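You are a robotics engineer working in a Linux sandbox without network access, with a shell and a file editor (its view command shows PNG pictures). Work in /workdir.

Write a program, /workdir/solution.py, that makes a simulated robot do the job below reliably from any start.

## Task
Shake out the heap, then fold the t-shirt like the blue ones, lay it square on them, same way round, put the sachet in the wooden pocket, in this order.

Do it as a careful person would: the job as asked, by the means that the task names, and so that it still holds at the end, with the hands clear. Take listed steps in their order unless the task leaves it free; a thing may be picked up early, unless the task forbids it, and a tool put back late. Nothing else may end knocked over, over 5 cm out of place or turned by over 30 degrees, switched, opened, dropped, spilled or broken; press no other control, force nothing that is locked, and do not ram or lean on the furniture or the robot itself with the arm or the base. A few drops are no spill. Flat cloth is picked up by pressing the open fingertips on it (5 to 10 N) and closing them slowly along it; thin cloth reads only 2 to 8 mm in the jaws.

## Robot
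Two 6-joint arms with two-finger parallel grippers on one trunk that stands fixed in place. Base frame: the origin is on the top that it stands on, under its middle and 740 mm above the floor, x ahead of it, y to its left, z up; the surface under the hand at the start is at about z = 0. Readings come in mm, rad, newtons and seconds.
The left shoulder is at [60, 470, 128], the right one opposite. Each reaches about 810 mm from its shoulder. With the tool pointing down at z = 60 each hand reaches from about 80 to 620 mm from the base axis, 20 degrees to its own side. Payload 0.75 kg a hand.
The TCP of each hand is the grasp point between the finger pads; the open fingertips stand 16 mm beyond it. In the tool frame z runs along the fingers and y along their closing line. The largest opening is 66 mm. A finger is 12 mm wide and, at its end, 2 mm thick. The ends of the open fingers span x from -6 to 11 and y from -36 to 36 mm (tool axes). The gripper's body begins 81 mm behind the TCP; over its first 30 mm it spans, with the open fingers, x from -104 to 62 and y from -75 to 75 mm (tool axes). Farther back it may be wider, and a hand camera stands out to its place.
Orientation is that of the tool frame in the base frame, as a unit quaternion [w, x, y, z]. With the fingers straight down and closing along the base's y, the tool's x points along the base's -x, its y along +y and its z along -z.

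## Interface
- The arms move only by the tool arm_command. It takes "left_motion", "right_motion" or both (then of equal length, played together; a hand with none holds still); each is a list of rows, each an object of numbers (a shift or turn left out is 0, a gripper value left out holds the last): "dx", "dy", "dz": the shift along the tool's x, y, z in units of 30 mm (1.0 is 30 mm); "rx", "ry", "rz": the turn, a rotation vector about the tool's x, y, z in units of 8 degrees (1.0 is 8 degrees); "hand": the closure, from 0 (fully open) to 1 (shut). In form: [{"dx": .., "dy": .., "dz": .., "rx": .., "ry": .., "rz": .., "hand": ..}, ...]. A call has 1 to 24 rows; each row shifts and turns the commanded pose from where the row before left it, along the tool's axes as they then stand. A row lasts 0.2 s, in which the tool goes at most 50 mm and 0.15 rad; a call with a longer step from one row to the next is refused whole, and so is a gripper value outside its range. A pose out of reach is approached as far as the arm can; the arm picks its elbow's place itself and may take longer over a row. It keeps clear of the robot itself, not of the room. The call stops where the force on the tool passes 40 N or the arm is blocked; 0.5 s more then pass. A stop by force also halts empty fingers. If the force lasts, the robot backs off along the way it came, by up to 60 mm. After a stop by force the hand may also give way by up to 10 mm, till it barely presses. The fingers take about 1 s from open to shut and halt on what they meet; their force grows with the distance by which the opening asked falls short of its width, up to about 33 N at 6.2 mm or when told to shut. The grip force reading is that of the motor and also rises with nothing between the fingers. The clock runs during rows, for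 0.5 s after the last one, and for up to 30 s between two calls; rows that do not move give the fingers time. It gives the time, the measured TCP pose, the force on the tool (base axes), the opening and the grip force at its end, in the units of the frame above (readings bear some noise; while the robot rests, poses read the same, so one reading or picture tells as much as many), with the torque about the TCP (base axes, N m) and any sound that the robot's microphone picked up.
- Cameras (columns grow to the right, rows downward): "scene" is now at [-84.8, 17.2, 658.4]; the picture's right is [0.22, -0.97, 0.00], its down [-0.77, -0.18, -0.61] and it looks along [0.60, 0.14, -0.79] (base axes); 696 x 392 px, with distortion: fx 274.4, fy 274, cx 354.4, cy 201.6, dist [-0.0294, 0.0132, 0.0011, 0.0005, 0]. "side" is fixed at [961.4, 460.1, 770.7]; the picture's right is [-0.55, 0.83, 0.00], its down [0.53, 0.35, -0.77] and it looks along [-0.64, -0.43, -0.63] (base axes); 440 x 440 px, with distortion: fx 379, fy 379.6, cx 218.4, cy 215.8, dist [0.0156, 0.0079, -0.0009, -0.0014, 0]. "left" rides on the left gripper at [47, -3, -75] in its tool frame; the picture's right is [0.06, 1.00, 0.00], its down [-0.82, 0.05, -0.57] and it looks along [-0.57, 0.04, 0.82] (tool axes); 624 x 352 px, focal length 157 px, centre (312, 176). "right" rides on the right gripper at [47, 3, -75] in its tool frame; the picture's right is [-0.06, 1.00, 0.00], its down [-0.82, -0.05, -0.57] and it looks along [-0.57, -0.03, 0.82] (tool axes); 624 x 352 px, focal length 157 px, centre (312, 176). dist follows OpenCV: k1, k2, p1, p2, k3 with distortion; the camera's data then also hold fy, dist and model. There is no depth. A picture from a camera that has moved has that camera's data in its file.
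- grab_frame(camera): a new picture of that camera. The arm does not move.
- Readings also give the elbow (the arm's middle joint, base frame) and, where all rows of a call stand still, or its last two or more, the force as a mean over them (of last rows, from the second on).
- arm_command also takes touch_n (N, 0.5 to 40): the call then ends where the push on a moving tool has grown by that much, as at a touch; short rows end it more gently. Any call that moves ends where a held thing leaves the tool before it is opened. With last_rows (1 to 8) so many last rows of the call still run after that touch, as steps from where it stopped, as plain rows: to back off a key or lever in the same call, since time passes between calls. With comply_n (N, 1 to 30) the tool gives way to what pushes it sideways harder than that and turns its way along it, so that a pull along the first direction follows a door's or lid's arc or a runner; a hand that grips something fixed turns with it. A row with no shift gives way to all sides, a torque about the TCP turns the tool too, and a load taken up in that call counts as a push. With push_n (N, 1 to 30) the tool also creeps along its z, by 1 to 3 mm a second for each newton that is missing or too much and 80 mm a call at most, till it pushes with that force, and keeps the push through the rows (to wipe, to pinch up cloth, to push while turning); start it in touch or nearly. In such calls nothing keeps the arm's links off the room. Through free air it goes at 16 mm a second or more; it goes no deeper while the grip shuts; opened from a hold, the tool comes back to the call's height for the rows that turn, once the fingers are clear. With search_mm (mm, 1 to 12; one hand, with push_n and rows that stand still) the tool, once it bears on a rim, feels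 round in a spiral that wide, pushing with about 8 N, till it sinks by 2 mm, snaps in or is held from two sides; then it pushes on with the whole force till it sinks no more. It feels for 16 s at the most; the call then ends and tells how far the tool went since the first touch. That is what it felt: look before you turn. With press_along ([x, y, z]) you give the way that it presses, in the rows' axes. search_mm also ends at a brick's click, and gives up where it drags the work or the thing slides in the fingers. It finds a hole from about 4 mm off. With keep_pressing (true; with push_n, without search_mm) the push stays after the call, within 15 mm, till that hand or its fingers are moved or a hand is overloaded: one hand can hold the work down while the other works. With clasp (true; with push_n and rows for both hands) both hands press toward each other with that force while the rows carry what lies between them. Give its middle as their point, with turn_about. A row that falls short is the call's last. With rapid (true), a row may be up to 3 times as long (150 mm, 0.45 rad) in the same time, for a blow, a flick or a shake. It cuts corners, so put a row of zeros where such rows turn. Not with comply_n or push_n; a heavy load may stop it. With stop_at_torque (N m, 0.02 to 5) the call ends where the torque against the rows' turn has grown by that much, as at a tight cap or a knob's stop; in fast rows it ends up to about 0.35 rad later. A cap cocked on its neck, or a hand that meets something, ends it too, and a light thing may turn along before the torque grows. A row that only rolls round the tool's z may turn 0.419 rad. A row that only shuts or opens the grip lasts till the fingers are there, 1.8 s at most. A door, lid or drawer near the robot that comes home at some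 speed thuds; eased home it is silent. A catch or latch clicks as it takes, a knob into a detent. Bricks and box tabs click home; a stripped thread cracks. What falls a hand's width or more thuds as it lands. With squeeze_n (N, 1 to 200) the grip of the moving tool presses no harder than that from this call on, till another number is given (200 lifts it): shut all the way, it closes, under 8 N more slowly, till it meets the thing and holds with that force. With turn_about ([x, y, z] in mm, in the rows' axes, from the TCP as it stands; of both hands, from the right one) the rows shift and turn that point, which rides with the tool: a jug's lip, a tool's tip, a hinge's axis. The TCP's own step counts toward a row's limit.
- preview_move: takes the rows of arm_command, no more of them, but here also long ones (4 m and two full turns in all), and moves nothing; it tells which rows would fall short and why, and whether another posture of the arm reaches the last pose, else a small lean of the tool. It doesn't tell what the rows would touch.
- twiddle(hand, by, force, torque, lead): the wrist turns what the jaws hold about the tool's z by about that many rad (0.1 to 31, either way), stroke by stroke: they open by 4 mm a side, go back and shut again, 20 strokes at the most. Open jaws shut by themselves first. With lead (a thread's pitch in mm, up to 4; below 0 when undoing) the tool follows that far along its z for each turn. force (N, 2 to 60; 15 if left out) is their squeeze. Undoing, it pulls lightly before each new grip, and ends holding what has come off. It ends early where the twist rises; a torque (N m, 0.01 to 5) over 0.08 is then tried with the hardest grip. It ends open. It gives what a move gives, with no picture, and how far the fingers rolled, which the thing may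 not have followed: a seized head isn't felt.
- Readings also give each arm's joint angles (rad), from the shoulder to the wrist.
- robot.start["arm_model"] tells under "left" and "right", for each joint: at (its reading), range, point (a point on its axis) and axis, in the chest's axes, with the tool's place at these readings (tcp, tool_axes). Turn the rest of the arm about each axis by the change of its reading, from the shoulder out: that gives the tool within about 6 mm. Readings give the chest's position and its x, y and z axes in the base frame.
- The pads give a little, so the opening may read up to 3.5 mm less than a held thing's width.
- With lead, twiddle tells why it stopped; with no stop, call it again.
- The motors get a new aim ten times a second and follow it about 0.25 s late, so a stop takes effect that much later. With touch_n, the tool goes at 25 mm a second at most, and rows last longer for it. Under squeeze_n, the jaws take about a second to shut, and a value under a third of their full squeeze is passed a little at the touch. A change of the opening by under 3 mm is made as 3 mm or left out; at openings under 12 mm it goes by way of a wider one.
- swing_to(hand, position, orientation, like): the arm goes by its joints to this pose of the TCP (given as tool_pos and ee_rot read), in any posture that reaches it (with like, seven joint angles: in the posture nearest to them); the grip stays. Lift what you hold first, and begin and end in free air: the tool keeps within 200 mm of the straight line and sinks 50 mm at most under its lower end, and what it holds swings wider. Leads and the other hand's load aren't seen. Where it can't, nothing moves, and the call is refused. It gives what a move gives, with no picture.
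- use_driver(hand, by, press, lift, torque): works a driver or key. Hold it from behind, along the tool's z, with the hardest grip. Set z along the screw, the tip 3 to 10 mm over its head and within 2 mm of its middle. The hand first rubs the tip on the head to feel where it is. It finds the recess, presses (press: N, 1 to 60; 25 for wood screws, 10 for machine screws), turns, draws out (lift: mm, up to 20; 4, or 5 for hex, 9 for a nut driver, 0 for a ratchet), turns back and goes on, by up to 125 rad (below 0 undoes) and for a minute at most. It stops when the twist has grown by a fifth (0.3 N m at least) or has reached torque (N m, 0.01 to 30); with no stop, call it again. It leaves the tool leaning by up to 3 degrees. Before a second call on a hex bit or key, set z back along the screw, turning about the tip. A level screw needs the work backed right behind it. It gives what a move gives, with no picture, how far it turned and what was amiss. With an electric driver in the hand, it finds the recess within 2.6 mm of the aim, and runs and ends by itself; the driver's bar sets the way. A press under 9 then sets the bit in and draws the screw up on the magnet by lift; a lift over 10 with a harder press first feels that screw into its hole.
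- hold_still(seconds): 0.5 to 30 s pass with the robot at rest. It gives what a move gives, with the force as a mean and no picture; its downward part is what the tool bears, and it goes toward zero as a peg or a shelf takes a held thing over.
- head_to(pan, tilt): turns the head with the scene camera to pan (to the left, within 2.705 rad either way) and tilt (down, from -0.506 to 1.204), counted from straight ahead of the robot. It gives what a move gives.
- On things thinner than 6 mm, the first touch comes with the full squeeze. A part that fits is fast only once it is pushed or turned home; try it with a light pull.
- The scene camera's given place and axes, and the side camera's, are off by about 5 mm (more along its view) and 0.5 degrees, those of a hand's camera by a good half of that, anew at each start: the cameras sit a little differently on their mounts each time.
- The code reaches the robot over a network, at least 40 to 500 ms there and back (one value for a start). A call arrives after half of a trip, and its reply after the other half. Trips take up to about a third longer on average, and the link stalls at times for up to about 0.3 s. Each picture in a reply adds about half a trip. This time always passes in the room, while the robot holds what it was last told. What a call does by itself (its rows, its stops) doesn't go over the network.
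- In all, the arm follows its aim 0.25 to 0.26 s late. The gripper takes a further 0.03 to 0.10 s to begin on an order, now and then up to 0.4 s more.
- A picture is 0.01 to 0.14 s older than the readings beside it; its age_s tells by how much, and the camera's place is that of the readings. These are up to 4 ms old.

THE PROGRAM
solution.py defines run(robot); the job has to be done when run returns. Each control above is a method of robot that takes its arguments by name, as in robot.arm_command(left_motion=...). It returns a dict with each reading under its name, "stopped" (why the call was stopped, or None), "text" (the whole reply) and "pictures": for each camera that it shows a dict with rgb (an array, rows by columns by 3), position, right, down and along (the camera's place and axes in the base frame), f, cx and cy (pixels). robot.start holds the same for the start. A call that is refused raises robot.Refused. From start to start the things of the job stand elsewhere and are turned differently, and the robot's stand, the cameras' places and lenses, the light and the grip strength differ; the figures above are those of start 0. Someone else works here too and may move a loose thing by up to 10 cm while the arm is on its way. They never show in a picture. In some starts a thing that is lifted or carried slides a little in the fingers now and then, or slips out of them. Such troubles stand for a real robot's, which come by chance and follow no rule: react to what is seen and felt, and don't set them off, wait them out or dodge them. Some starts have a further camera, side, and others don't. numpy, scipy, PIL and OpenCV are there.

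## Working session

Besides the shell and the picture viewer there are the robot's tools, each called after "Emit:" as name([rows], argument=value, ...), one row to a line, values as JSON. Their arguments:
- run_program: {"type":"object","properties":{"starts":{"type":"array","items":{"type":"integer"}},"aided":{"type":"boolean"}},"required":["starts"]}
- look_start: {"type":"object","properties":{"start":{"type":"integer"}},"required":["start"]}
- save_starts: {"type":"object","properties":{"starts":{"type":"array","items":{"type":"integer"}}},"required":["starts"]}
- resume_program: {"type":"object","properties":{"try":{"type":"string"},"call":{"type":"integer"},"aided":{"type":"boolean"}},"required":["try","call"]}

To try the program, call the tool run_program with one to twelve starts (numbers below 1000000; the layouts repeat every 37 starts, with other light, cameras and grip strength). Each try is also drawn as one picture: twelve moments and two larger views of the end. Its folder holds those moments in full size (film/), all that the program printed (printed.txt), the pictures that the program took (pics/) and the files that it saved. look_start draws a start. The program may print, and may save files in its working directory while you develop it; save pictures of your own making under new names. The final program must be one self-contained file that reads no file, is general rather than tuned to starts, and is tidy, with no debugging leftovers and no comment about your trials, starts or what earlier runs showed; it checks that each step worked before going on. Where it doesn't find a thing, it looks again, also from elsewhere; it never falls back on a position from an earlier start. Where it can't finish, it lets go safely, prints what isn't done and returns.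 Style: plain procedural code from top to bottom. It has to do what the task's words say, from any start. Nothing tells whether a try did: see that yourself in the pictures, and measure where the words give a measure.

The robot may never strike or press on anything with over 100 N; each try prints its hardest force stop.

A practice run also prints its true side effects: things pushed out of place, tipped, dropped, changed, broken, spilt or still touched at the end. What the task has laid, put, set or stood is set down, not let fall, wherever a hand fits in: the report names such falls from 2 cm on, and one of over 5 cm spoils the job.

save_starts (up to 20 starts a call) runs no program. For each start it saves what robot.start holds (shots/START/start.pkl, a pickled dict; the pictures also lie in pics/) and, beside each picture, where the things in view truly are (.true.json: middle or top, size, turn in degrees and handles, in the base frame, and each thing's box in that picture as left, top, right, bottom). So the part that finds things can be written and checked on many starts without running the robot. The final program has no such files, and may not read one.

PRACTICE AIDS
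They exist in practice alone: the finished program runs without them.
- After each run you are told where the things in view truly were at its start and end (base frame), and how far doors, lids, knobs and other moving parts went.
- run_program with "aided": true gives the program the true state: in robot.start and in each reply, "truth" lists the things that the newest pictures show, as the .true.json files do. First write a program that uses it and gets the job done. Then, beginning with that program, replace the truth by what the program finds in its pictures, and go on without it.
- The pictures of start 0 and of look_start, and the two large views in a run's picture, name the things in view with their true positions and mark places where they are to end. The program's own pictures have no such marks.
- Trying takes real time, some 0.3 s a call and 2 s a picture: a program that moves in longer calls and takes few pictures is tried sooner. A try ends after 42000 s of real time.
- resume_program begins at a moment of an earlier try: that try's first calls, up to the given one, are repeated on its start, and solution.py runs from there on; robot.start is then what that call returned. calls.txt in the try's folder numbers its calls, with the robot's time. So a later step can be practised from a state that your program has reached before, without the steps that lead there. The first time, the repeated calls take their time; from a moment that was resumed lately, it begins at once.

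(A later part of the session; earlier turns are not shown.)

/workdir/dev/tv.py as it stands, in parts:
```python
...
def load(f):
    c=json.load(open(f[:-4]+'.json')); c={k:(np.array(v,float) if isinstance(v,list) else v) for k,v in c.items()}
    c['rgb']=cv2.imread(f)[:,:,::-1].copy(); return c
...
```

```bash
cd /workdir/runs; cat 027_start115/log.txt | cut -c1-220 | head -170
```

```text
layout 4 {'WAIST_LINE': 80.0, 'CUFF_LINE': 66.0}
== 3.3 shake out [None] hem 11.1 area 29140.0 print False
      truth {'centre': [271.0, 15.0, 32.0], 'corners': [[163.0, 14.0, 2.0], [377.0, -45.0, 4.0], [384.0, 11.0, 4.0], [179.0, 103.0, 8.0]], 'top_z': 111.0, 'own_corners': [[341.0, 52.0, 1.0], [279.0, 15.0, 1.0], [185.0, 8
   place [165. -55.] room 72
   lag {'left': array([ 3.5, -2. ,  8.3]), 'right': array([2.4, 1. , 6.9])} F {'left': np.float64(2.8), 'right': np.float64(3.0)}
[down] t=11.2
    l tip=[186.8  82.8   5.8] err=[ 4.8 -2.6  9.1] F=[-2.0, 6.7, 15.7] w=35.7 g=0.1
    r tip=[366.9 -31.3   7.5] err=[ 4.2  3.  11.9] F=[0.5, 0.3, 7.1] w=36.1 g=0.0
[pinch] t=19.0
    l tip=[180.7  79.7   5.7] err=[-4.5 -3.4  8.9] F=[-6.9, 4.2, 9.4] w=3.8 g=6.5
    r tip=[365.  -27.    7.9] err=[ 5.5  4.9 16.2] F=[0.1, -0.7, 13.7] w=2.3 g=26.2
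   stretched 221
   frame [485.1 -59.1 181.2] width 319 cover 0.757
== 34.6 shake out [None, 'spread'] hem 2.0 area 105744.0 print False
      truth {'centre': [283.0, -63.0, 7.0], 'corners': [[169.0, 180.0, 13.0], [164.0, -287.0, 13.0], [483.0, -216.0, 2.0], [481.0, 95.0, 10.0]], 'top_z': 30.0, 'own_corners': [[483.0, -216.0, 2.0], [481.0, 95.0, 10.0], [
   place [120. -55.] room 40
   match left [ 4. -6.] miss 0.002
   edge left 4.0
   edge left -6.0
   match right [4. 0.] miss 0.004
   edge right 6.0
   edge right 0.0
   lag {'left': array([ 2.8,  0.1, 10.3]), 'right': array([1. , 1.7, 7.1])} F {'left': np.float64(2.5), 'right': np.float64(2.4)}
[down] t=40.8
    l tip=[472.1  84.2   4.6] err=[ 4.9 -1.2 13.3] F=[-2.3, 0.4, 15.4] w=31.5 g=0.6
    r tip=[ 476.5 -207.3    5. ] err=[ 2.   3.  11.3] F=[-5.2, -2.4, 16.4] w=31.5 g=0.1
[pinch] t=43.0
    l tip=[469.1  72.3   5.5] err=[ 7.1  2.9 14.9] F=[-3.8, 6.8, 8.1] w=2.7 g=26.0
    r tip=[ 475.6 -197.     5.7] err=[ 5.9 -1.4 12.8] F=[-1.6, -3.6, 8.6] w=2.3 g=26.2
   hem span 136 of 150
   tension -2.1
   frame [139.  -51.2  -0.7] width 313 cover 1.0
== 59.9 shake out [None, 'spread', 'hem'] hem 2.5 area 147148.0 print False
      truth {'centre': [363.0, -55.0, 4.0], 'corners': [[133.0, 100.0, 2.0], [134.0, -208.0, 4.0], [480.0, -289.0, 10.0], [455.0, 171.0, 7.0]], 'top_z': 20.0, 'own_corners': [[135.0, -201.0, 12.0], [137.0, 96.0, 12.0], [
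== 59.9 sides waist {'left': array([ 55., 156.]), 'right': array([ 55., 156.])}
      truth {'centre': [363.0, -55.0, 4.0], 'corners': [[133.0, 100.0, 2.0], [134.0, -208.0, 4.0], [480.0, -289.0, 10.0], [455.0, 171.0, 7.0]], 'top_z': 20.0, 'own_corners': [[135.0, -201.0, 12.0], [137.0, 96.0, 12.0], [
   match left [ 2. -6.] miss 0.009
   edge left 0.0
   match right [0. 4.] miss 0.007
   edge right 1.0
   lag {'left': array([ 4.8, -1.7,  7.8]), 'right': array([3.7, 2.8, 5.5])} F {'left': np.float64(1.9), 'right': np.float64(2.4)}
[down] t=66.0
    l tip=[197.9  95.1   1.9] err=[ 5.5 -2.5  9.8] F=[0.4, 0.9, 18.4] w=24.7 g=1.0
    r tip=[ 192.  -202.1    1.8] err=[4.1 3.6 6.1] F=[0.6, 0.3, 7.1] w=23.9 g=0.2
[pinch] t=68.1
    l tip=[197.1  86.1   2.4] err=[ 4.8  0.2 11. ] F=[-1.9, 7.7, 11.1] w=2.3 g=26.1
    r tip=[ 192.2 -194.2    1.8] err=[4.2 1.1 8.1] F=[-2.2, -7.8, 15.2] w=2.3 g=25.9
   fold left [ 55. 140.] [ 55. 140.] 30
   fold right [ 55. 141.] [ 55. 141.] 29
== 86.7 sides waist {'left': array([55., 90.]), 'right': array([55., 83.])}
      truth {'centre': [353.0, -56.0, 6.0], 'corners': [[133.0, -134.0, 3.0], [423.0, -284.0, 13.0], [571.0, -1.0, 2.0], [418.0, 163.0, 2.0]], 'top_z': 28.0, 'own_corners': [[148.0, -65.0, 21.0], [144.0, -25.0, 15.0], [4
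== 86.7 sides cuff {'left': array([261., 212.]), 'right': array([277., 222.])}
      truth {'centre': [353.0, -56.0, 6.0], 'corners': [[133.0, -134.0, 3.0], [423.0, -284.0, 13.0], [571.0, -1.0, 2.0], [418.0, 163.0, 2.0]], 'top_z': 28.0, 'own_corners': [[148.0, -65.0, 21.0], [144.0, -25.0, 15.0], [4
   match left [ 4. -4.] miss 0.025
   edge left 3.0
   match right [-2.  2.] miss 0.009
   edge right -2.0
   lag {'left': array([4.3, 0.7, 5.6]), 'right': array([ 2.8, -0.9,  4.4])} F {'left': np.float64(2.1), 'right': np.float64(1.6)}
[down] t=92.6
    l tip=[406.  151.5   1.9] err=[ 4.7 -1.3  8.8] F=[1.5, -0.7, 2.5] w=27.4 g=0.1
    r tip=[ 411.7 -267.5    1.5] err=[3.9 0.3 6.2] F=[1.3, 0.4, 3.3] w=27.4 g=0.0
[down] t=93.5
    l tip=[405.6 151.4   1.1] err=[ 4.3 -1.5 16.3] F=[-2.0, 1.8, 20.4] w=27.7 g=2.0
    r tip=[ 411.9 -267.2    1.1] err=[ 4.1  0.6 11.7] F=[-4.1, -2.6, 20.7] w=27.7 g=1.2
[pinch] t=95.7
    l tip=[407.8 140.9   1.4] err=[ 6.6  1.7 16.3] F=[-5.1, 7.6, 12.5] w=1.9 g=26.3
    r tip=[ 413.3 -257.2    1.6] err=[ 5.4 -2.  12.1] F=[-4.6, -5.9, 14.8] w=2.3 g=26.6
   fold left [261. 197.] [277. 208.] -66
   fold right [277. 202.] [290. 212.] -70
== 117.8 sides cuff {'left': array([271.,  94.]), 'right': array([237.,  74.])}
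      truth {'centre': [357.0, -47.0, 8.0], 'corners': [[130.0, 34.0, 10.0], [137.0, -137.0, 5.0], [568.0, -97.0, 2.0], [572.0, 12.0, 2.0]], 'top_z': 33.0, 'own_corners': [[149.0, -64.0, 16.0], [144.0, -26.0, 16.0], [440
== 117.8 strip [339.3 -46.    2.1] [-209.  227.] [(20, 89, 81), (60, 90, 85), (100, 88, 90), (140, 87, 90), (180, 86, 87), (220, 86, 85), (260, 84, 82), (300, 83, 81), (340, 79, 79), (380, 74, 80)]
      truth {'centre': [357.0, -47.0, 8.0], 'corners': [[130.0, 34.0, 10.0], [137.0, -137.0, 5.0], [568.0, -97.0, 2.0], [572.0, 12.0, 2.0]], 'top_z': 33.0, 'own_corners': [[149.0, -64.0, 16.0], [144.0, -26.0, 16.0], [440
   corner left 225 72
   corner right 217 81
   match left [ 2. -8.] miss 0.027
   edge left -4.0
   edge left 2.0
   match right [2. 2.] miss 0.038
   edge right -5.0
   edge right 7.0
   lag {'left': array([-1.2,  4.4,  2.9]), 'right': array([-1.6, -3.2,  0.4])} F {'left': np.float64(0.6), 'right': np.float64(0.3)}
[down] t=124.1
    l tip=[551.5  15.    7. ] err=[1.9 3.6 9.6] F=[-8.7, 8.1, 4.8] w=38.8 g=0.0
    r tip=[ 553.5 -105.6    7.8] err=[ 2.  -2.5  7.2] F=[-4.8, -4.6, 5.0] w=39.1 g=0.1
[down] t=125.2
    l tip=[554.5  11.8   7.1] err=[ 4.9  0.4 22.8] F=[-7.0, 7.8, 11.9] w=38.8 g=0.0
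    r tip=[ 556.4 -103.8    7.6] err=[ 4.9 -0.7 17.7] F=[-5.2, -5.3, 14.0] w=38.8 g=0.1
[pinch] t=127.4
    l tip=[548.8  -1.3   7.3] err=[16.7  3.2 25.5] F=[9.3, -2.4, 14.6] w=3.0 g=25.7
    r tip=[549.1 -92.9   6.2] err=[15.1 -3.4 18.6] F=[7.9, 1.6, 13.3] w=1.9 g=25.9
   hem [-206.    3.] drag [73.  0.] {'left': array([195.88224043,  48.75724324]), 'right': array([192.6698354 , -56.74965994])} 58.75345158913541
   hem now [-140.   30.]
[landed] t=135.8
    l tip=[182.6  30.   22.2] err=[ 3.7 -1.1  8.2] F=[0.4, -1.1, 2.5] w=2.3 g=26.3
    r tip=[185.1 -77.1  19.3] err=[3.9 1.2 5.3] F=[0.4, 0.4, 2.1] w=1.1 g=26.0
== 142.7 packet [216. 220.] [-159.   71.]
      truth {'centre': [299.0, -24.0, 15.0], 'corners': [[176.0, 44.0, 17.0], [197.0, -109.0, 2.0], [382.0, -113.0, 32.0], [387.0, 62.0, 19.0]], 'top_z': 56.0, 'own_corners': [[213.0, -38.0, 15.0], [209.0, 15.0, 8.0], [2
   work place (np.float64(49.726278620336174), array([200., 300., -20.]))
== 142.7 board [260.2 343.5  -3.4] goal [200. 300. -20.]
      truth {'centre': [299.0, -24.0, 15.0], 'corners': [[176.0, 44.0, 17.0], [197.0, -109.0, 2.0], [382.0, -113.0, 32.0], [387.0, 62.0, 19.0]], 'top_z': 56.0, 'own_corners': [[213.0, -38.0, 15.0], [209.0, 15.0, 8.0], [2
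       [{'centre': [401.0, -437.0, 11.0], 'yaw': -6.0, 'tilt': 0}, {'top': [261.0, 345.0, 8.0], 'yaw': 86.0}, {'centre': [438.0, 329.0, 39.0], 'yaw': 86.0, 'tilt': 0}, {'centre': [436.0, 337.0, 18.0], 'yaw': 85.0, 'tilt'
   board [260.2 343.5  -3.4] by hand [263.2 346.5  -3.4]
[wall] t=150.7
    l tip=[255.6 283.6  12.1] err=[ 2.1 -2.6  5.3] F=[-0.1, -0.1, 5.5] w=5.7 g=25.9
   at [200.31106585 308.18707102 -18.99235974] goal [200. 300. -20.]
== 156.4 board [200.9 306.9 -18.8] goal [200. 300. -20.]
      truth {'centre': [299.0, -24.0, 15.0], 'corners': [[176.0, 44.0, 17.0], [197.0, -109.0, 2.0], [382.0, -113.0, 32.0], [387.0, 62.0, 19.0]], 'top_z': 56.0, 'own_corners': [[213.0, -38.0, 15.0], [209.0, 15.0, 8.0], [2
       [{'centre': [401.0, -437.0, 11.0], 'yaw': -6.0, 'tilt': 0}, {'top': [201.0, 308.0, 8.0], 'yaw': 71.0}, {'centre': [367.0, 247.0, 39.0], 'yaw': 71.0, 'tilt': 0}, {'centre': [369.0, 251.0, 18.0], 'yaw': 70.0, 'tilt'
   match left [ 0. -2.] miss 0.045
   edge left -2.0
   match right [0. 2.] miss 0.201
   MISHAP RuntimeError: the t-shirt is not where it was seen
[mishap] t=159.9
    l tip=[384.   18.6  48.1] err=[-0.5  5.5  4.1] F=[-6.2, 5.2, -1.1] w=40.7 g=0.2
    r tip=[388.5 -69.3  45.8] err=[-2.  -4.1  1.8] F=[-4.2, -3.7, 0.7] w=40.3 g=0.0
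== 163.5 board [200.8 306.9 -18.8] goal [260.1 343.5  -3.4]
      truth {'centre': [299.0, -24.0, 15.0], 'corners': [[176.0, 44.0, 17.0], [197.0, -109.0, 2.0], [382.0, -113.0, 32.0], [387.0, 62.0, 19.0]], 'top_z': 56.0, 'own_corners': [[213.0, -38.0, 15.0], [209.0, 15.0, 8.0], [2
       [{'centre': [401.0, -437.0, 11.0], 'yaw': -6.0, 'tilt': 0}, {'top': [201.0, 308.0, 8.0], 'yaw': 71.0}, {'centre': [367.0, 247.0, 39.0], 'yaw': 71.0, 'tilt': 0}, {'centre': [369.0, 251.0, 18.0], 'yaw': 70.0, 'tilt'
   board [200.8 306.9 -18.8] by hand [203.8 308.4 -17.3]
[wall] t=170.6
    l tip=[182.7 249.6  11.6] err=[ 2.9 -2.7  5.3] F=[0.9, -3.0, 6.9] w=5.7 g=26.0
   at [257.53564524 346.56275826  -4.51756961] goal [260.0920159  343.46585017  -3.40475521]
== 175.8 board [256.5 346.5  -4.7] goal [260.1 343.5  -3.4]
      truth {'centre': [299.0, -24.0, 15.0], 'corners': [[176.0, 44.0, 17.0], [197.0, -109.0, 2.0], [382.0, -113.0, 32.0], [387.0, 62.0, 19.0]], 'top_z': 56.0, 'own_corners': [[213.0, -38.0, 15.0], [209.0, 15.0, 8.0], [2
       [{'centre': [401.0, -437.0, 11.0], 'yaw': -6.0, 'tilt': 0}, {'top': [257.0, 348.0, 8.0], 'yaw': 84.0}, {'centre': [434.0, 328.0, 39.0], 'yaw': 85.0, 'tilt': 0}, {'centre': [433.0, 337.0, 18.0], 'yaw': 84.0, 'tilt'
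== 175.8 shake out [None] hem 9.2 area 41032.0 print True
      truth {'centre': [299.0, -24.0, 15.0], 'corners': [[176.0, 44.0, 17.0], [197.0, -109.0, 2.0], [382.0, -113.0, 32.0], [387.0, 62.0, 19.0]], 'top_z': 56.0, 'own_corners': [[213.0, -38.0, 15.0], [209.0, 15.0, 8.0], [2
   place [165. -55.] room 72
   lag {'left': array([ 3.3, -1.6,  8.4]), 'right': array([ 3.6, -0.4,  6.8])} F {'left': np.float64(2.2), 'right': np.float64(2.4)}
[down] t=182.7
    l tip=[213.3  53.6   7. ] err=[ 5.1 -3.4 10.8] F=[0.5, -0.9, 6.2] w=35.7 g=0.1
    r tip=[388.2 -81.1  12.6] err=[ 6.7  3.6 16.4] F=[0.9, -0.7, 12.6] w=36.1 g=0.1
[down] t=183.6
    l tip=[213.7  51.4   6.8] err=[ 5.6 -5.6 15. ] F=[1.1, 0.8, 11.0] w=35.7 g=0.1
[pinch] t=186.6
    l tip=[214.9  50.8   7.1] err=[ 3.8 -3.6 15.3] F=[-1.8, 6.0, 12.7] w=4.9 g=18.1
    r tip=[386.3 -78.   12.1] err=[ 7.8  4.1 15.8] F=[2.0, 1.9, 10.6] w=3.0 g=25.9
   STOPPED 190.6 stopped in row 13 (left hand): the held thing left the tool; the commanded pose is now the measured one []
   MISHAP RuntimeError: stopped in row 13 (left hand): the held thing left the tool; the commanded pose is now the measured one
[mishap] t=190.6
    l tip=[374.8 134.  451.7] err=[0. 0. 0.] F=[-1.0, 1.6, -2.7] w=0.0 g=0.1
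    r tip=[ 382.7 -239.6  438.8] err=[0. 0. 0.] F=[1.4, 0.2, 1.5] w=2.7 g=25.3
   reset right [-3. -0. -3.] [0.26, -0.932, 0.0, 2.126, 0.059, 1.606, -0.162]
   reset left [-0. -1. -1.] [0.25, -0.925, 0.0, 2.117, 0.068, 1.604, -0.171]
== 205.2 shake out [None, 'put down'] hem 13.3 area 44620.0 print False
      truth {'centre': [245.0, -185.0, 17.0], 'corners': [[117.0, -236.0, 10.0], [196.0, -303.0, 6.0], [422.0, -101.0, 6.0], [301.0, -42.0, 7.0]], 'top_z': 46.0, 'own_corners': [[290.0, -228.0, 11.0], [339.0, -125.0, 1.0
   place [165. -55.] room 46
   lag {'left': array([ 1.5,  2.2, -4.2]), 'right': array([ 1.5, -0.1,  1.7])} F {'left': np.float64(2.3), 'right': np.float64(2.8)}
[down] t=211.9
    l tip=[ 411.3 -110.8   10. ] err=[3.5 0.2 4.7] F=[1.3, -0.5, 6.8] w=36.1 g=0.0
    r tip=[ 129.9 -241.     9.6] err=[1.8 2.3 4.4] F=[-0.8, -0.9, 11.0] w=34.6 g=0.1
[pinch] t=219.8
    l tip=[ 405.8 -116.8    9.5] err=[ 1.5 -4.  11.2] F=[0.7, -1.2, 13.1] w=3.0 g=25.9
    r tip=[ 130.8 -240.3    9.3] err=[-0.7  1.1  4.2] F=[-3.8, -4.4, 13.2] w=6.1 g=5.5
   stretched 185.66916678975863
== 235.0 shake out [None, 'put down', 'spread'] hem 7.0 area 72208.0 print False
      truth {'centre': [227.0, -146.0, 10.0], 'corners': [[134.0, 69.0, 5.0], [178.0, -298.0, 15.0], [334.0, -318.0, 10.0], [381.0, -62.0, 11.0]], 'top_z': 33.0, 'own_corners': [[315.0, -284.0, 2.0], [393.0, -81.0, 8.0],
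   place [120. -55.] room 39
   match left [ -2. -10.] miss 0.01
   edge left None
   edge left None
   match right [4. 6.] miss 0.009
   edge right None
   edge right -8.0
   lag {'left': array([ -2.1,   5.4, -10.2]), 'right': array([ 0.9, -1.3,  0.6])} F {'left': np.float64(1.4), 'right': np.float64(1.6)}
[down] t=241.3
    l tip=[387.7 -90.8   7.3] err=[0.1 2.  2.7] F=[-5.0, 10.5, 7.7] w=30.8 g=0.0
    r tip=[ 325.1 -297.     6.8] err=[ 2.4 -0.1  3.9] F=[0.0, -1.3, 10.9] w=30.4 g=0.1
[pinch] t=244.3
```

```bash
cd /workdir/runs; ls 027_start115/pics | grep png | tr '\n' ' '; echo; cat ../dev/tv.py; cat ../dev/sheet.py; grep -n "grab" 027_start115/calls.txt | head -50
```

```text
000_left.png 000_right.png 000_scene.png 000_side.png 003_scene.png 004_scene.png 005_scene.png 007_left.png 008_right.png 023_scene.png 025_left.png 026_right.png 034_side.png 040_scene.png 042_left.png 043_right.png 056_scene.png 058_left.png 059_right.png 073_scene.png 075_left.png 076_right.png 083_scene.png 084_side.png 086_side.png 089_scene.png 090_scene.png 091_scene.png 093_left.png 098_scene.png 100_scene.png 101_scene.png 102_scene.png 104_left.png 105_right.png 107_scene.png 109_left.png 114_scene.png 116_scene.png 117_scene.png 119_left.png 120_right.png 134_scene.png 136_left.png 137_right.png 149_scene.png 151_left.png 152_right.png 160_side.png 165_scene.png 167_left.png 168_right.png 175_side.png 180_scene.png 182_left.png 183_right.png 
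"""tv.py [-s size] [-c cams] [-k last] runs... : one row per run; scene pictures as top views"""
import sys, glob, json, os, argparse, numpy as np, cv2
sys.path.insert(0,'/workdir/dev')
from lib import *
def load(f):
    c=json.load(open(f[:-4]+'.json')); c={k:(np.array(v,float) if isinstance(v,list) else v) for k,v in c.items()}
    c['rgb']=cv2.imread(f)[:,:,::-1].copy(); return c
if __name__=='__main__':
    ap=argparse.ArgumentParser(); ap.add_argument('-s',type=int,default=330); ap.add_argument('-c',default='scene,side'); ap.add_argument('-k',default=':'); ap.add_argument('-o',default='view/m.png'); ap.add_argument('-w',type=int,default=99)
    ap.add_argument('-b',default='20,680,-420,420'); ap.add_argument('--raw',action='store_true'); ap.add_argument('runs',nargs='+'); a=ap.parse_args()
    b=list(map(float,a.b.split(','))); rows=[]
    for r in a.runs:
        fs=[f for f in sorted(glob.glob(f'{r}/pics/*.png')) if '/000_' not in f and f[:-4].split('_')[-1] in a.c.split(',')]
        fs=eval(f'fs[{a.k}]') if ':' in a.k else [fs[int(i)] for i in a.k.split(',') if -len(fs)<=int(i)<len(fs)]
        row=[]
        for f in fs:
            c=load(f); im=top(c,5,(b[0],b[1]),(b[2],b[3]),(b[1]-b[0])/a.s) if 'scene' in f and not a.raw and c['along'][2]<-0.7 else c['rgb']
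            im=cv2.resize(im,(int(im.shape[1]*a.s/im.shape[0]),a.s),interpolation=cv2.INTER_AREA)[:,:,::-1].copy()
            cv2.putText(im,r.rstrip('/').split('start')[-1]+':'+os.path.basename(f)[:3],(4,16),0,0.55,(0,0,255),2); row.append(im)
        for i in range(0,len(row),a.w): rows.append(np.hstack(row[i:i+a.w]))
    if len(rows)>4 and max(r.shape[1] for r in rows)<1000:
        W=max(r.shape[1] for r in rows); k=2000//W; rows=[np.pad(r,((0,0),(0,W-r.shape[1]),(0,0))) for r in rows]; rows=[np.hstack(rows[i:i+k]) for i in range(0,len(rows),k)]
    W=max(r.shape[1] for r in rows)
    cv2.imwrite(a.o,np.vstack([np.pad(r,((0,0),(0,W-r.shape[1]),(0,0))) for r in rows]))
"""sheet.py run n1 n2 ... : pictures by number; scene as top view, side cropped on the yellow"""
import sys; sys.path.insert(0,'/workdir/dev')
from tv import *
H=int(os.environ.get('H',340)); b=list(map(float,os.environ.get('B','250,620,-220,150').split(',')))
def tile(f):
    c=load(f); im=c['rgb']
    if 'side' in f or ('scene' in f and os.environ.get('RAW')):
        h=cv2.cvtColor(im,cv2.COLOR_RGB2HSV); m=((h[...,0]>20)&(h[...,0]<36)&(h[...,1]>95)&(h[...,2]>50)).astype(np.uint8); m=cv2.morphologyEx(m,cv2.MORPH_OPEN,np.ones((5,5)))
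        n,l,st,ce=cv2.connectedComponentsWithStats(m); k=1+st[1:,4].argmax() if n>1 else 0; x,y,w,hh=st[k,:4]; r=int(max(w,hh)*0.62+10); cx,cy=x+w//2,y+hh//2
        im=cv2.resize(np.pad(im,((r,r),(r,r),(0,0)))[cy:cy+2*r,cx:cx+2*r],(H,H),interpolation=cv2.INTER_CUBIC)
    elif 'scene' in f: im=top(c,float(os.environ.get('Z',5)),(b[0],b[1]),(b[2],b[3]),(b[1]-b[0])/H)[:H]
    else: im=im[:264,90:534]; im=cv2.resize(im,(int(H*444/264),H),interpolation=cv2.INTER_CUBIC)
    im=im[:,:,::-1].copy(); cv2.putText(im,f.split('start')[-1].replace('/pics/',':')[:-4],(4,16),0,0.55,(0,0,255),2); return im
def sheet(fs,out='/workdir/view/m.png',W=1900):
    rows=[[]]
    for f in fs:
        if f is None:
            if rows[-1]: rows.append([])
            continue
        t=tile(f)
        if sum(x.shape[1] for x in rows[-1])+t.shape[1]>W: rows.append([])
        rows[-1].append(t)
    rows=[np.hstack(r) for r in rows if r]; w=max(r.shape[1] for r in rows)
    cv2.imwrite(out,np.vstack([np.pad(r,((0,0),(0,w-r.shape[1]),(0,0))) for r in rows]))
if __name__=='__main__':
    fs=[]
    for a in sys.argv[1:]:
        if a.startswith('runs'): run=a; fs.append(None)
        else: fs+=glob.glob(f'{run}/pics/{int(a):03d}_*.png')
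    sheet(fs)
3:3 3.5 s grab_frame
4:4 4.5 s grab_frame
5:5 4.9 s grab_frame
7:7 7.6 s grab_frame
8:8 8.1 s grab_frame
19:19 34.8 s grab_frame
21:21 37.5 s grab_frame
22:22 37.9 s grab_frame
28:28 49.2 s grab_frame
32:32 60.1 s grab_frame
34:34 62.8 s grab_frame
35:35 63.2 s grab_frame
44:44 86.9 s grab_frame
46:46 89.3 s grab_frame
47:47 89.7 s grab_frame
57:57 118.0 s grab_frame
59:59 121.0 s grab_frame
60:60 121.4 s grab_frame
66:66 131.9 s grab_frame
67:67 132.4 s grab_frame
69:69 136.0 s grab_frame
71:71 142.9 s grab_frame
72:72 143.4 s grab_frame
73:73 143.9 s grab_frame
75:75 146.3 s grab_frame
79:79 152.9 s grab_frame
81:81 156.6 s grab_frame
82:82 157.1 s grab_frame
83:83 157.5 s grab_frame
85:85 160.1 s grab_frame
86:86 160.5 s grab_frame
88:88 163.7 s grab_frame
90:90 166.2 s grab_frame
94:94 172.9 s grab_frame
96:96 176.0 s grab_frame
97:97 176.5 s grab_frame
99:99 179.1 s grab_frame
100:100 179.5 s grab_frame
112:112 205.4 s grab_frame
114:114 208.6 s grab_frame
115:115 209.0 s grab_frame
125:125 235.2 s grab_frame
127:127 238.3 s grab_frame
128:128 238.8 s grab_frame
135:135 251.3 s grab_frame
139:139 267.9 s grab_frame
141:141 270.6 s grab_frame
142:142 271.0 s grab_frame
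148:148 283.2 s grab_frame
152:152 300.0 s grab_frame
```

```bash
cd /workdir/runs; ls 027_start116/pics | grep png | tr '\n' ' '; echo; grep -E "==|match|MISHAP" 027_start116/log.txt | cut -c1-160
```

```text
000_left.png 000_right.png 000_scene.png 000_side.png 003_scene.png 004_scene.png 005_scene.png 007_left.png 008_right.png 021_scene.png 023_left.png 024_right.png 032_side.png 038_scene.png 040_left.png 041_right.png 056_scene.png 058_left.png 061_scene.png 063_left.png 066_scene.png 068_left.png 071_scene.png 073_scene.png 075_left.png 076_right.png 090_scene.png 092_left.png 093_right.png 106_scene.png 108_left.png 110_scene.png 112_left.png 114_scene.png 116_left.png 117_right.png 130_scene.png 132_left.png 133_right.png 146_scene.png 148_left.png 150_scene.png 152_left.png 154_scene.png 156_left.png 157_right.png 169_scene.png 171_left.png 173_scene.png 175_left.png 177_scene.png 
== 3.9 shake out [None] hem 13.1 area 29164.0 print False
== 35.4 shake out [None, 'spread'] hem 2.9 area 81424.0 print False
   match left [-6. -6.] miss 0.009
   match right [-2.  4.] miss 0.012
== 65.3 shake out [None, 'spread', 'hem'] hem 3.0 area 137208.0 print False
== 65.3 sides waist {'left': array([ 55., 154.]), 'right': array([ 55., 152.])}
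   match left [-8. -2.] miss 0.021
   match right [-8.  6.] miss 0.05
== 93.1 sides waist {'left': array([55., 92.]), 'right': array([55., 94.])}
== 93.1 sides cuff {'left': array([280., 187.]), 'right': array([264., 196.])}
   match left [ 0. -6.] miss 0.299
   MISHAP RuntimeError: the t-shirt is not where it was seen
== 99.9 sides cuff {'left': array([280., 187.]), 'right': array([265., 197.])}
   match left [ 4. -8.] miss 0.287
   MISHAP RuntimeError: the t-shirt is not where it was seen
== 106.8 sides cuff {'left': array([280., 187.]), 'right': array([265., 196.])}
   match left [ 0. -6.] miss 0.297
   MISHAP RuntimeError: the t-shirt is not where it was seen
== 114.0 sides cuff {'left': array([280., 187.]), 'right': array([264., 196.])}
   MISHAP RuntimeError: a side of the t-shirt does not stay folded
== 117.2 shake out [None] hem 13.7 area 109788.0 print False
== 151.2 shake out [None, 'spread'] hem 8.4 area 96004.0 print False
== 180.2 shake out [None, 'spread', 'spread'] hem 2.2 area 104856.0 print False
   match left [-12. -16.] miss 0.332
   MISHAP RuntimeError: the t-shirt is not where it was seen
== 187.6 shake out [None, 'spread', 'spread', 'mishap'] hem 2.2 area 104872.0 print False
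   match left [-12. -16.] miss 0.342
   MISHAP RuntimeError: the t-shirt is not where it was seen
== 195.1 shake out [None, 'spread', 'spread', 'mishap', 'mishap'] hem 2.2 area 104840.0 print False
== 229.0 shake out [None, 'spread', 'spread', 'mishap', 'mishap', 'spread'] hem 9.8 area 79536.0 print False
== 263.5 shake out [None, 'spread', 'spread', 'mishap', 'mishap', 'spread', 'spread'] hem 1.1 area 102248.0 print False
   match left [-36. -14.] miss 0.3
   MISHAP RuntimeError: the t-shirt is not where it was seen
== 271.4 shake out [None, 'spread', 'spread', 'mishap', 'mishap', 'spread', 'spread', 'mishap'] hem 1.0 area 102236.0 print False
   match left [-36. -14.] miss 0.302
   MISHAP RuntimeError: the t-shirt is not where it was seen
== 278.7 shake out [None, 'spread', 'spread', 'mishap', 'mishap', 'spread', 'spread', 'mishap', 'mishap'] hem 1.0 area 102256.0 print False
== 308.3 shake out [None, 'spread', 'spread', 'mishap', 'mishap', 'spread', 'spread', 'mishap', 'mishap', 'spread'] hem 7.7 area 100952.0 print False
   match left [-26.   0.] miss 0.186
   MISHAP RuntimeError: the t-shirt is not where it was seen
== 315.7 shake out [None, 'spread', 'spread', 'mishap', 'mishap', 'spread', 'spread', 'mishap', 'mishap', 'spread', 'mishap'] hem 7.7 area 100908.0 print False
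   match left [-26.   0.] miss 0.343
   MISHAP RuntimeError: the t-shirt is not where it was seen
== 322.9 shake out [None, 'spread', 'spread', 'mishap', 'mishap', 'spread', 'spread', 'mishap', 'mishap', 'spread', 'mishap', 'mishap'] hem 7.7 area 100960.0 pr
```

```bash
cd /workdir; cat > dev/hc.py <<'E'
"""hc.py file... : hand pictures raw + colour classes"""
import sys; sys.path.insert(0,'/workdir/dev'); sys.path.insert(0,'/workdir')
from tv import load
import numpy as np, cv2, importlib.util, os
src=open('/workdir/src/a_head.py').read()+open('/workdir/src/b_vision.py').read()
src='\n'.join(l for l in src.splitlines() if not l.endswith('  #dev'))
G={}; exec(src,G)
rows=[]
for f in sys.argv[1:]:
    c=load(f); raw=c['rgb'].copy(); op=float(os.environ.get('OP',30))
    G['picture']=lambda h:c; G['opening']=lambda h:op
    if 'scene' not in f: c=G['hand_picture']('left')
    rgb=cv2.GaussianBlur(c['rgb'].astype(np.float32),(0,0),.6); k=G['sort_colours'](c,rgb)
    m=np.zeros_like(raw); m[k['grey']]=128; m[k['wood']]=(150,90,30); m[k['yellow']]=(255,255,0); m[k['red']]=(255,0,0); m[k['blue']]=(0,0,255)
    print(f,'grey',G['table_grey'](c))
    rows.append(np.hstack([raw[:352,:624],m[:352,:624]])[:270])
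cv2.imwrite('/workdir/view/m.png',np.vstack(rows)[:,:,::-1])
E
cd runs; python3 ../dev/hc.py 027_start116/pics/{040_left,058_left,108_left}.png 027_start115/pics/105_right.png 027_start112/pics/$(ls 027_start112/pics | grep right.png | sed -n 8p); ls 027_start112/pics | grep png | tr '\n' ' '
```

```text
027_start116/pics/040_left.png grey [249.64713 253.93665 238.71506]
027_start116/pics/058_left.png grey [254.78146 254.84952 214.31975]
027_start116/pics/108_left.png grey [254.85052 254.88596 214.14893]
027_start115/pics/105_right.png grey [137.94928 144.18692 143.10901]
027_start112/pics/140_right.png grey [181.54175 182.94089 180.06046]
000_left.png 000_right.png 000_scene.png 000_side.png 003_scene.png 004_scene.png 005_scene.png 007_left.png 008_right.png 023_scene.png 025_left.png 026_right.png 035_side.png 041_scene.png 043_left.png 044_right.png 056_scene.png 058_left.png 059_right.png 072_scene.png 074_left.png 075_right.png 084_left.png 093_scene.png 095_left.png 096_right.png 102_scene.png 103_side.png 105_side.png 108_scene.png 109_scene.png 110_scene.png 112_left.png 117_scene.png 119_scene.png 120_scene.png 121_scene.png 123_left.png 125_scene.png 127_left.png 132_scene.png 134_scene.png 136_scene.png 137_scene.png 139_left.png 140_right.png 153_scene.png 155_left.png 156_right.png 166_scene.png 168_left.png 169_right.png 176_side.png 180_scene.png 182_left.png 183_right.png 196_scene.png 198_left.png 199_right.png 
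```

View /workdir/view/m.png

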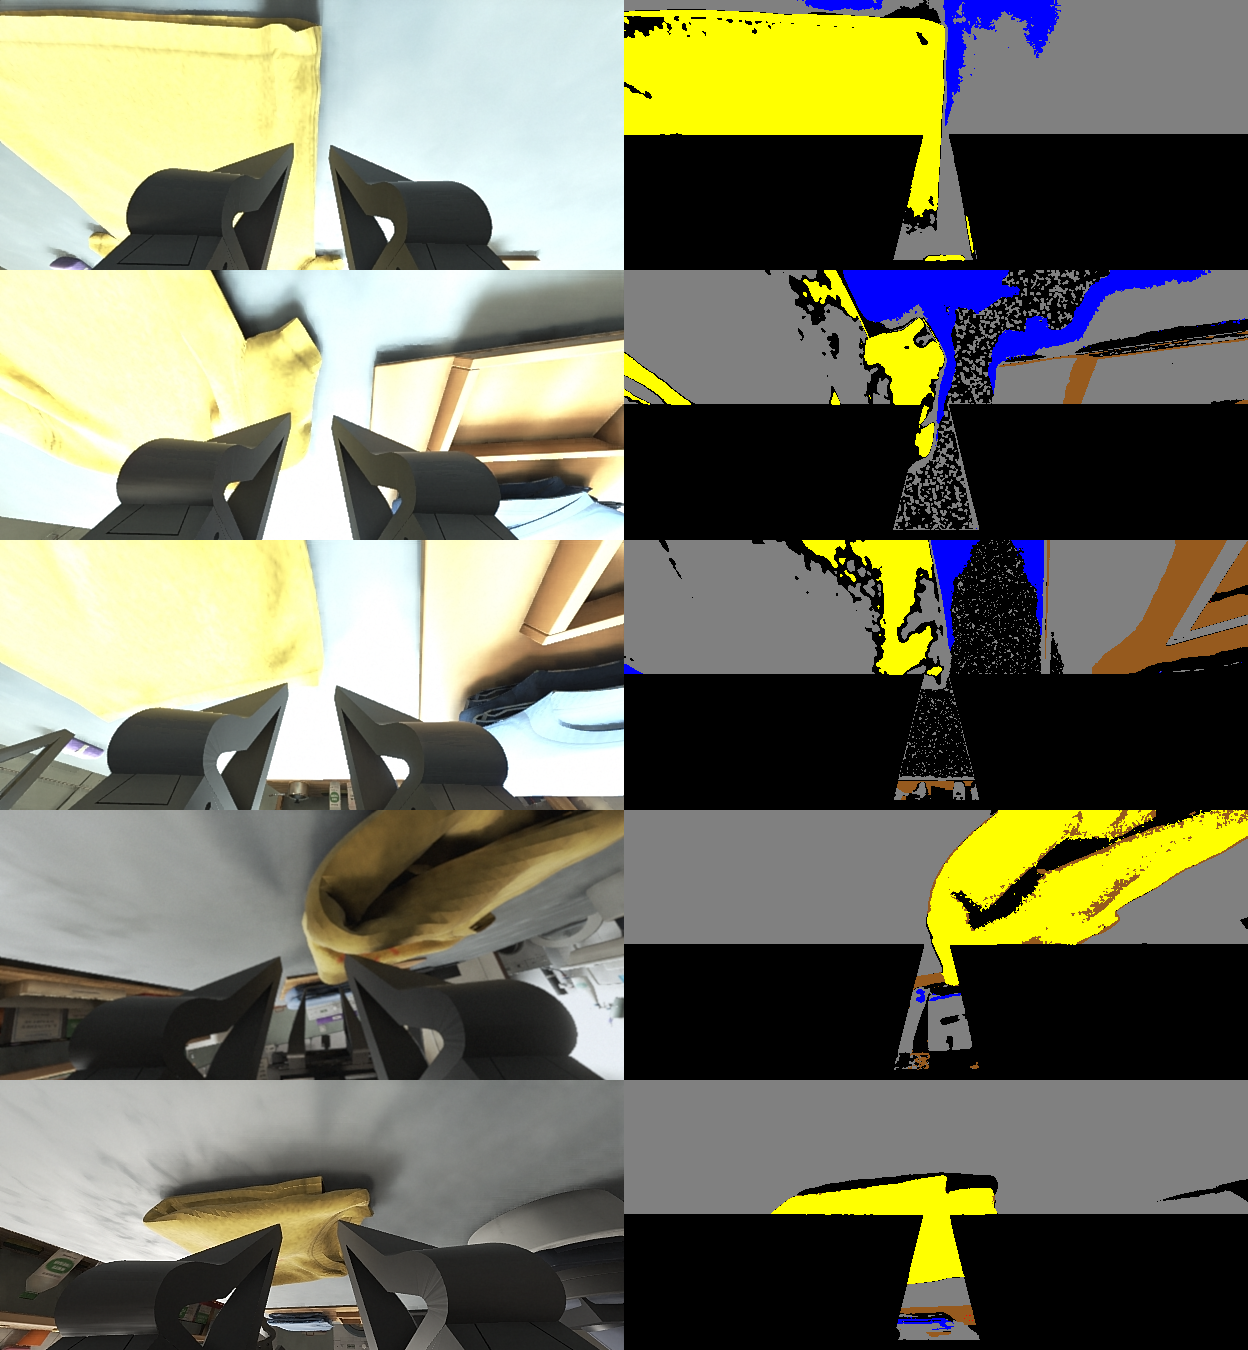

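```bash
cd /workdir/runs; cat ../dev/fin3.py; python3 ../dev/fin3.py 027_start113 027_start114 027_start117 027_start118 027_start119 027_start139 027_start141; grep -E "on pile|   off |half|packet" 027_start1{13,14,17,18,19,39,41}/log.txt | cut -c1-200
```

```text
"""fin3.py runs..: packet before the lift, shirt on the pile from above, and the last side crop"""
import sys,glob,re; sys.path.insert(0,'/workdir/dev'); sys.path.insert(0,'/workdir')
from tv import load
import numpy as np, cv2, os, solution as m
m.log=lambda *a:None
H=int(os.environ.get('H',310))
def view(c,fr,z,n=155):
    S=2*n/H; uu,vv=np.meshgrid(n-S*np.arange(H),n-S*np.arange(H),indexing='ij')
    im=cv2.remap(c['rgb'],m.project(c,m.on_level(m.place(np.stack([uu,vv],-1),fr),z)),None,cv2.INTER_CUBIC)[:,:,::-1].copy()
    for v in(-94,94): im[::5,int((n+v)/S)]=(255,0,0)
    for u in(-114,114): im[int((n+u)/S),::5]=(255,0,0)
    return im
def crop(c,p,r=200):
    px=m.project(c,np.array([p],float))[0]; s=r*c['f']/np.linalg.norm(p-c['position'])
    M=np.float32([[H/2/s,0,H/2-px[0]*H/2/s],[0,H/2/s,H/2-px[1]*H/2/s]])
    return cv2.warpAffine(c['rgb'][:,:,::-1].copy(),M,(H,H),flags=cv2.INTER_CUBIC)
def timed(r,cam):
    import json
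    T=[l.split() for l in open(r+'/calls.txt')]; g=[float(t[1]) for t in T if len(t)>3 and t[3]=='grab_frame']
    fs=sorted(glob.glob(r+'/pics/*.png')); return fs
if __name__=='__main__':
  rows=[]
  for r in sys.argv[1:]:
    L=open(r+'/log.txt').read(); g=re.findall(r'hang pile \[([^\]]*)\]',L); s=re.findall(r'frame \[([^\]]*)\] grips',L)
    if not g: continue
    pile=np.array(g[-1].split(),float); fr=np.array(s[-1].split(),float)
    fs=sorted(glob.glob(r+'/pics/*_scene.png'))[1:]; cams=[load(f) for f in fs]; m.S['table']=m.find_table(cams[0])
    on=[i for i,c in enumerate(cams) if m.sample(m.colours(c,62)['yellow'],m.place(np.array([[-30,50],[-30,-50],[30,55.]]),pile)).min()>.5 and i>6]
    k=on[0]; n=[i for i in on if i<k+8 and all(j in on for j in range(k,i+1))]
    last=k+int(os.environ.get('K',2))+len(g)-1
    row=[view(cams[k-1],fr,20),view(cams[last],pile,62)]
    sd=[f for f in sorted(glob.glob(r+'/pics/*_side.png')) if '000_' not in f]
    row.append(crop(load(sd[-1]),np.array([*pile[:2],45]),170) if sd else crop(cams[last],np.array([*pile[:2],45]),190))
    cv2.putText(row[0],r.split('start')[-1],(4,20),0,0.7,(0,0,255),2); rows+=row
  n=int(os.environ.get('N',6))
  while len(rows)%n: rows.append(rows[0]*0)
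  cv2.imwrite('/workdir/view/m.png',np.vstack([np.hstack(rows[i:i+n]) for i in range(0,len(rows),n)]))
027_start113/log.txt:== 128.2 packet [224. 228.] [-176.   61.]
027_start113/log.txt:   half [117.  91.] frame [269.1 -39.1   0.4] grips {'left': array([84., 44.]), 'right': array([ 80., -44.])}
027_start113/log.txt:   off [ 1. -9.]
027_start113/log.txt:== 168.9 on pile: near far left left right right [  8.  -1.  -4. -12.   7.   2.]
027_start114/log.txt:== 147.1 packet [216. 238.] [-187.   58.]
027_start114/log.txt:   half [117.  98.] frame [261.7 -51.2  -4.5] grips {'left': array([86., 44.]), 'right': array([ 80., -44.])}
027_start114/log.txt:   off [-3. -4.]
027_start114/log.txt:== 193.2 on pile: near far left left right right [16. -2.  8. -3. 22. -1.]
027_start117/log.txt:== 128.8 packet [214. 238.] [-151.   88.]
027_start117/log.txt:   half [118.  89.] frame [259.7 -35.5   3. ] grips {'left': array([80., 44.]), 'right': array([ 74., -44.])}
027_start117/log.txt:   off [-18.  -0.]
027_start117/log.txt:== 171.6 on pile: near far left left right right [14.  8. 12. -0.  6.  5.]
027_start118/log.txt:== 229.1 packet [238. 233.] [-186.   62.]
027_start118/log.txt:   half [125. 101.] frame [261.4 -63.4   1.4] grips {'left': array([85., 44.]), 'right': array([ 89., -44.])}
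027_start118/log.txt:   off [ -5. -11.]
027_start118/log.txt:   off [ 3. -5.]
027_start118/log.txt:== 274.4 on pile: near far left left right right [13.  3.  1.  4. 27. -4.]
027_start119/log.txt:== 191.9 packet [230. 237.] [-178.   63.]
027_start119/log.txt:   half [117.  92.] frame [268.7 -45.1  -0.6] grips {'left': array([84., 44.]), 'right': array([ 83., -44.])}
027_start119/log.txt:   off [-12.  -4.]
027_start119/log.txt:== 233.0 on pile: near far left left right right [ 5.  7.  7. -4. 20. -2.]
027_start139/log.txt:== 180.2 packet [431. 407.] [-204.  229.]
027_start139/log.txt:== 211.0 packet [427. 396.] [-199.  229.]
027_start139/log.txt:== 238.8 packet [248. 219.] [-195.   60.]
027_start139/log.txt:   half [124.  99.] frame [255.7 -85.6   5.5] grips {'left': array([89., 44.]), 'right': array([ 90., -44.])}
027_start139/log.txt:   off [-15.  -1.]
027_start139/log.txt:== 279.6 on pile: near far left left right right [20.  1. 27.  5. 29. 10.]
027_start141/log.txt:== 138.0 packet [240. 233.] [-151.   92.]
027_start141/log.txt:   half [119.  89.] frame [269.1  53.8   6.3] grips {'left': array([85., 44.]), 'right': array([ 79., -44.])}
027_start141/log.txt:   half [118.  98.] frame [274.5 -63.6  -1.7] grips {'left': array([81., 44.]), 'right': array([ 71., -44.])}
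027_start141/log.txt:   off [-9.  2.]
027_start141/log.txt:== 210.6 on pile: near far left left right right [ 5.  5. 27.  5. 24.  1.]
```

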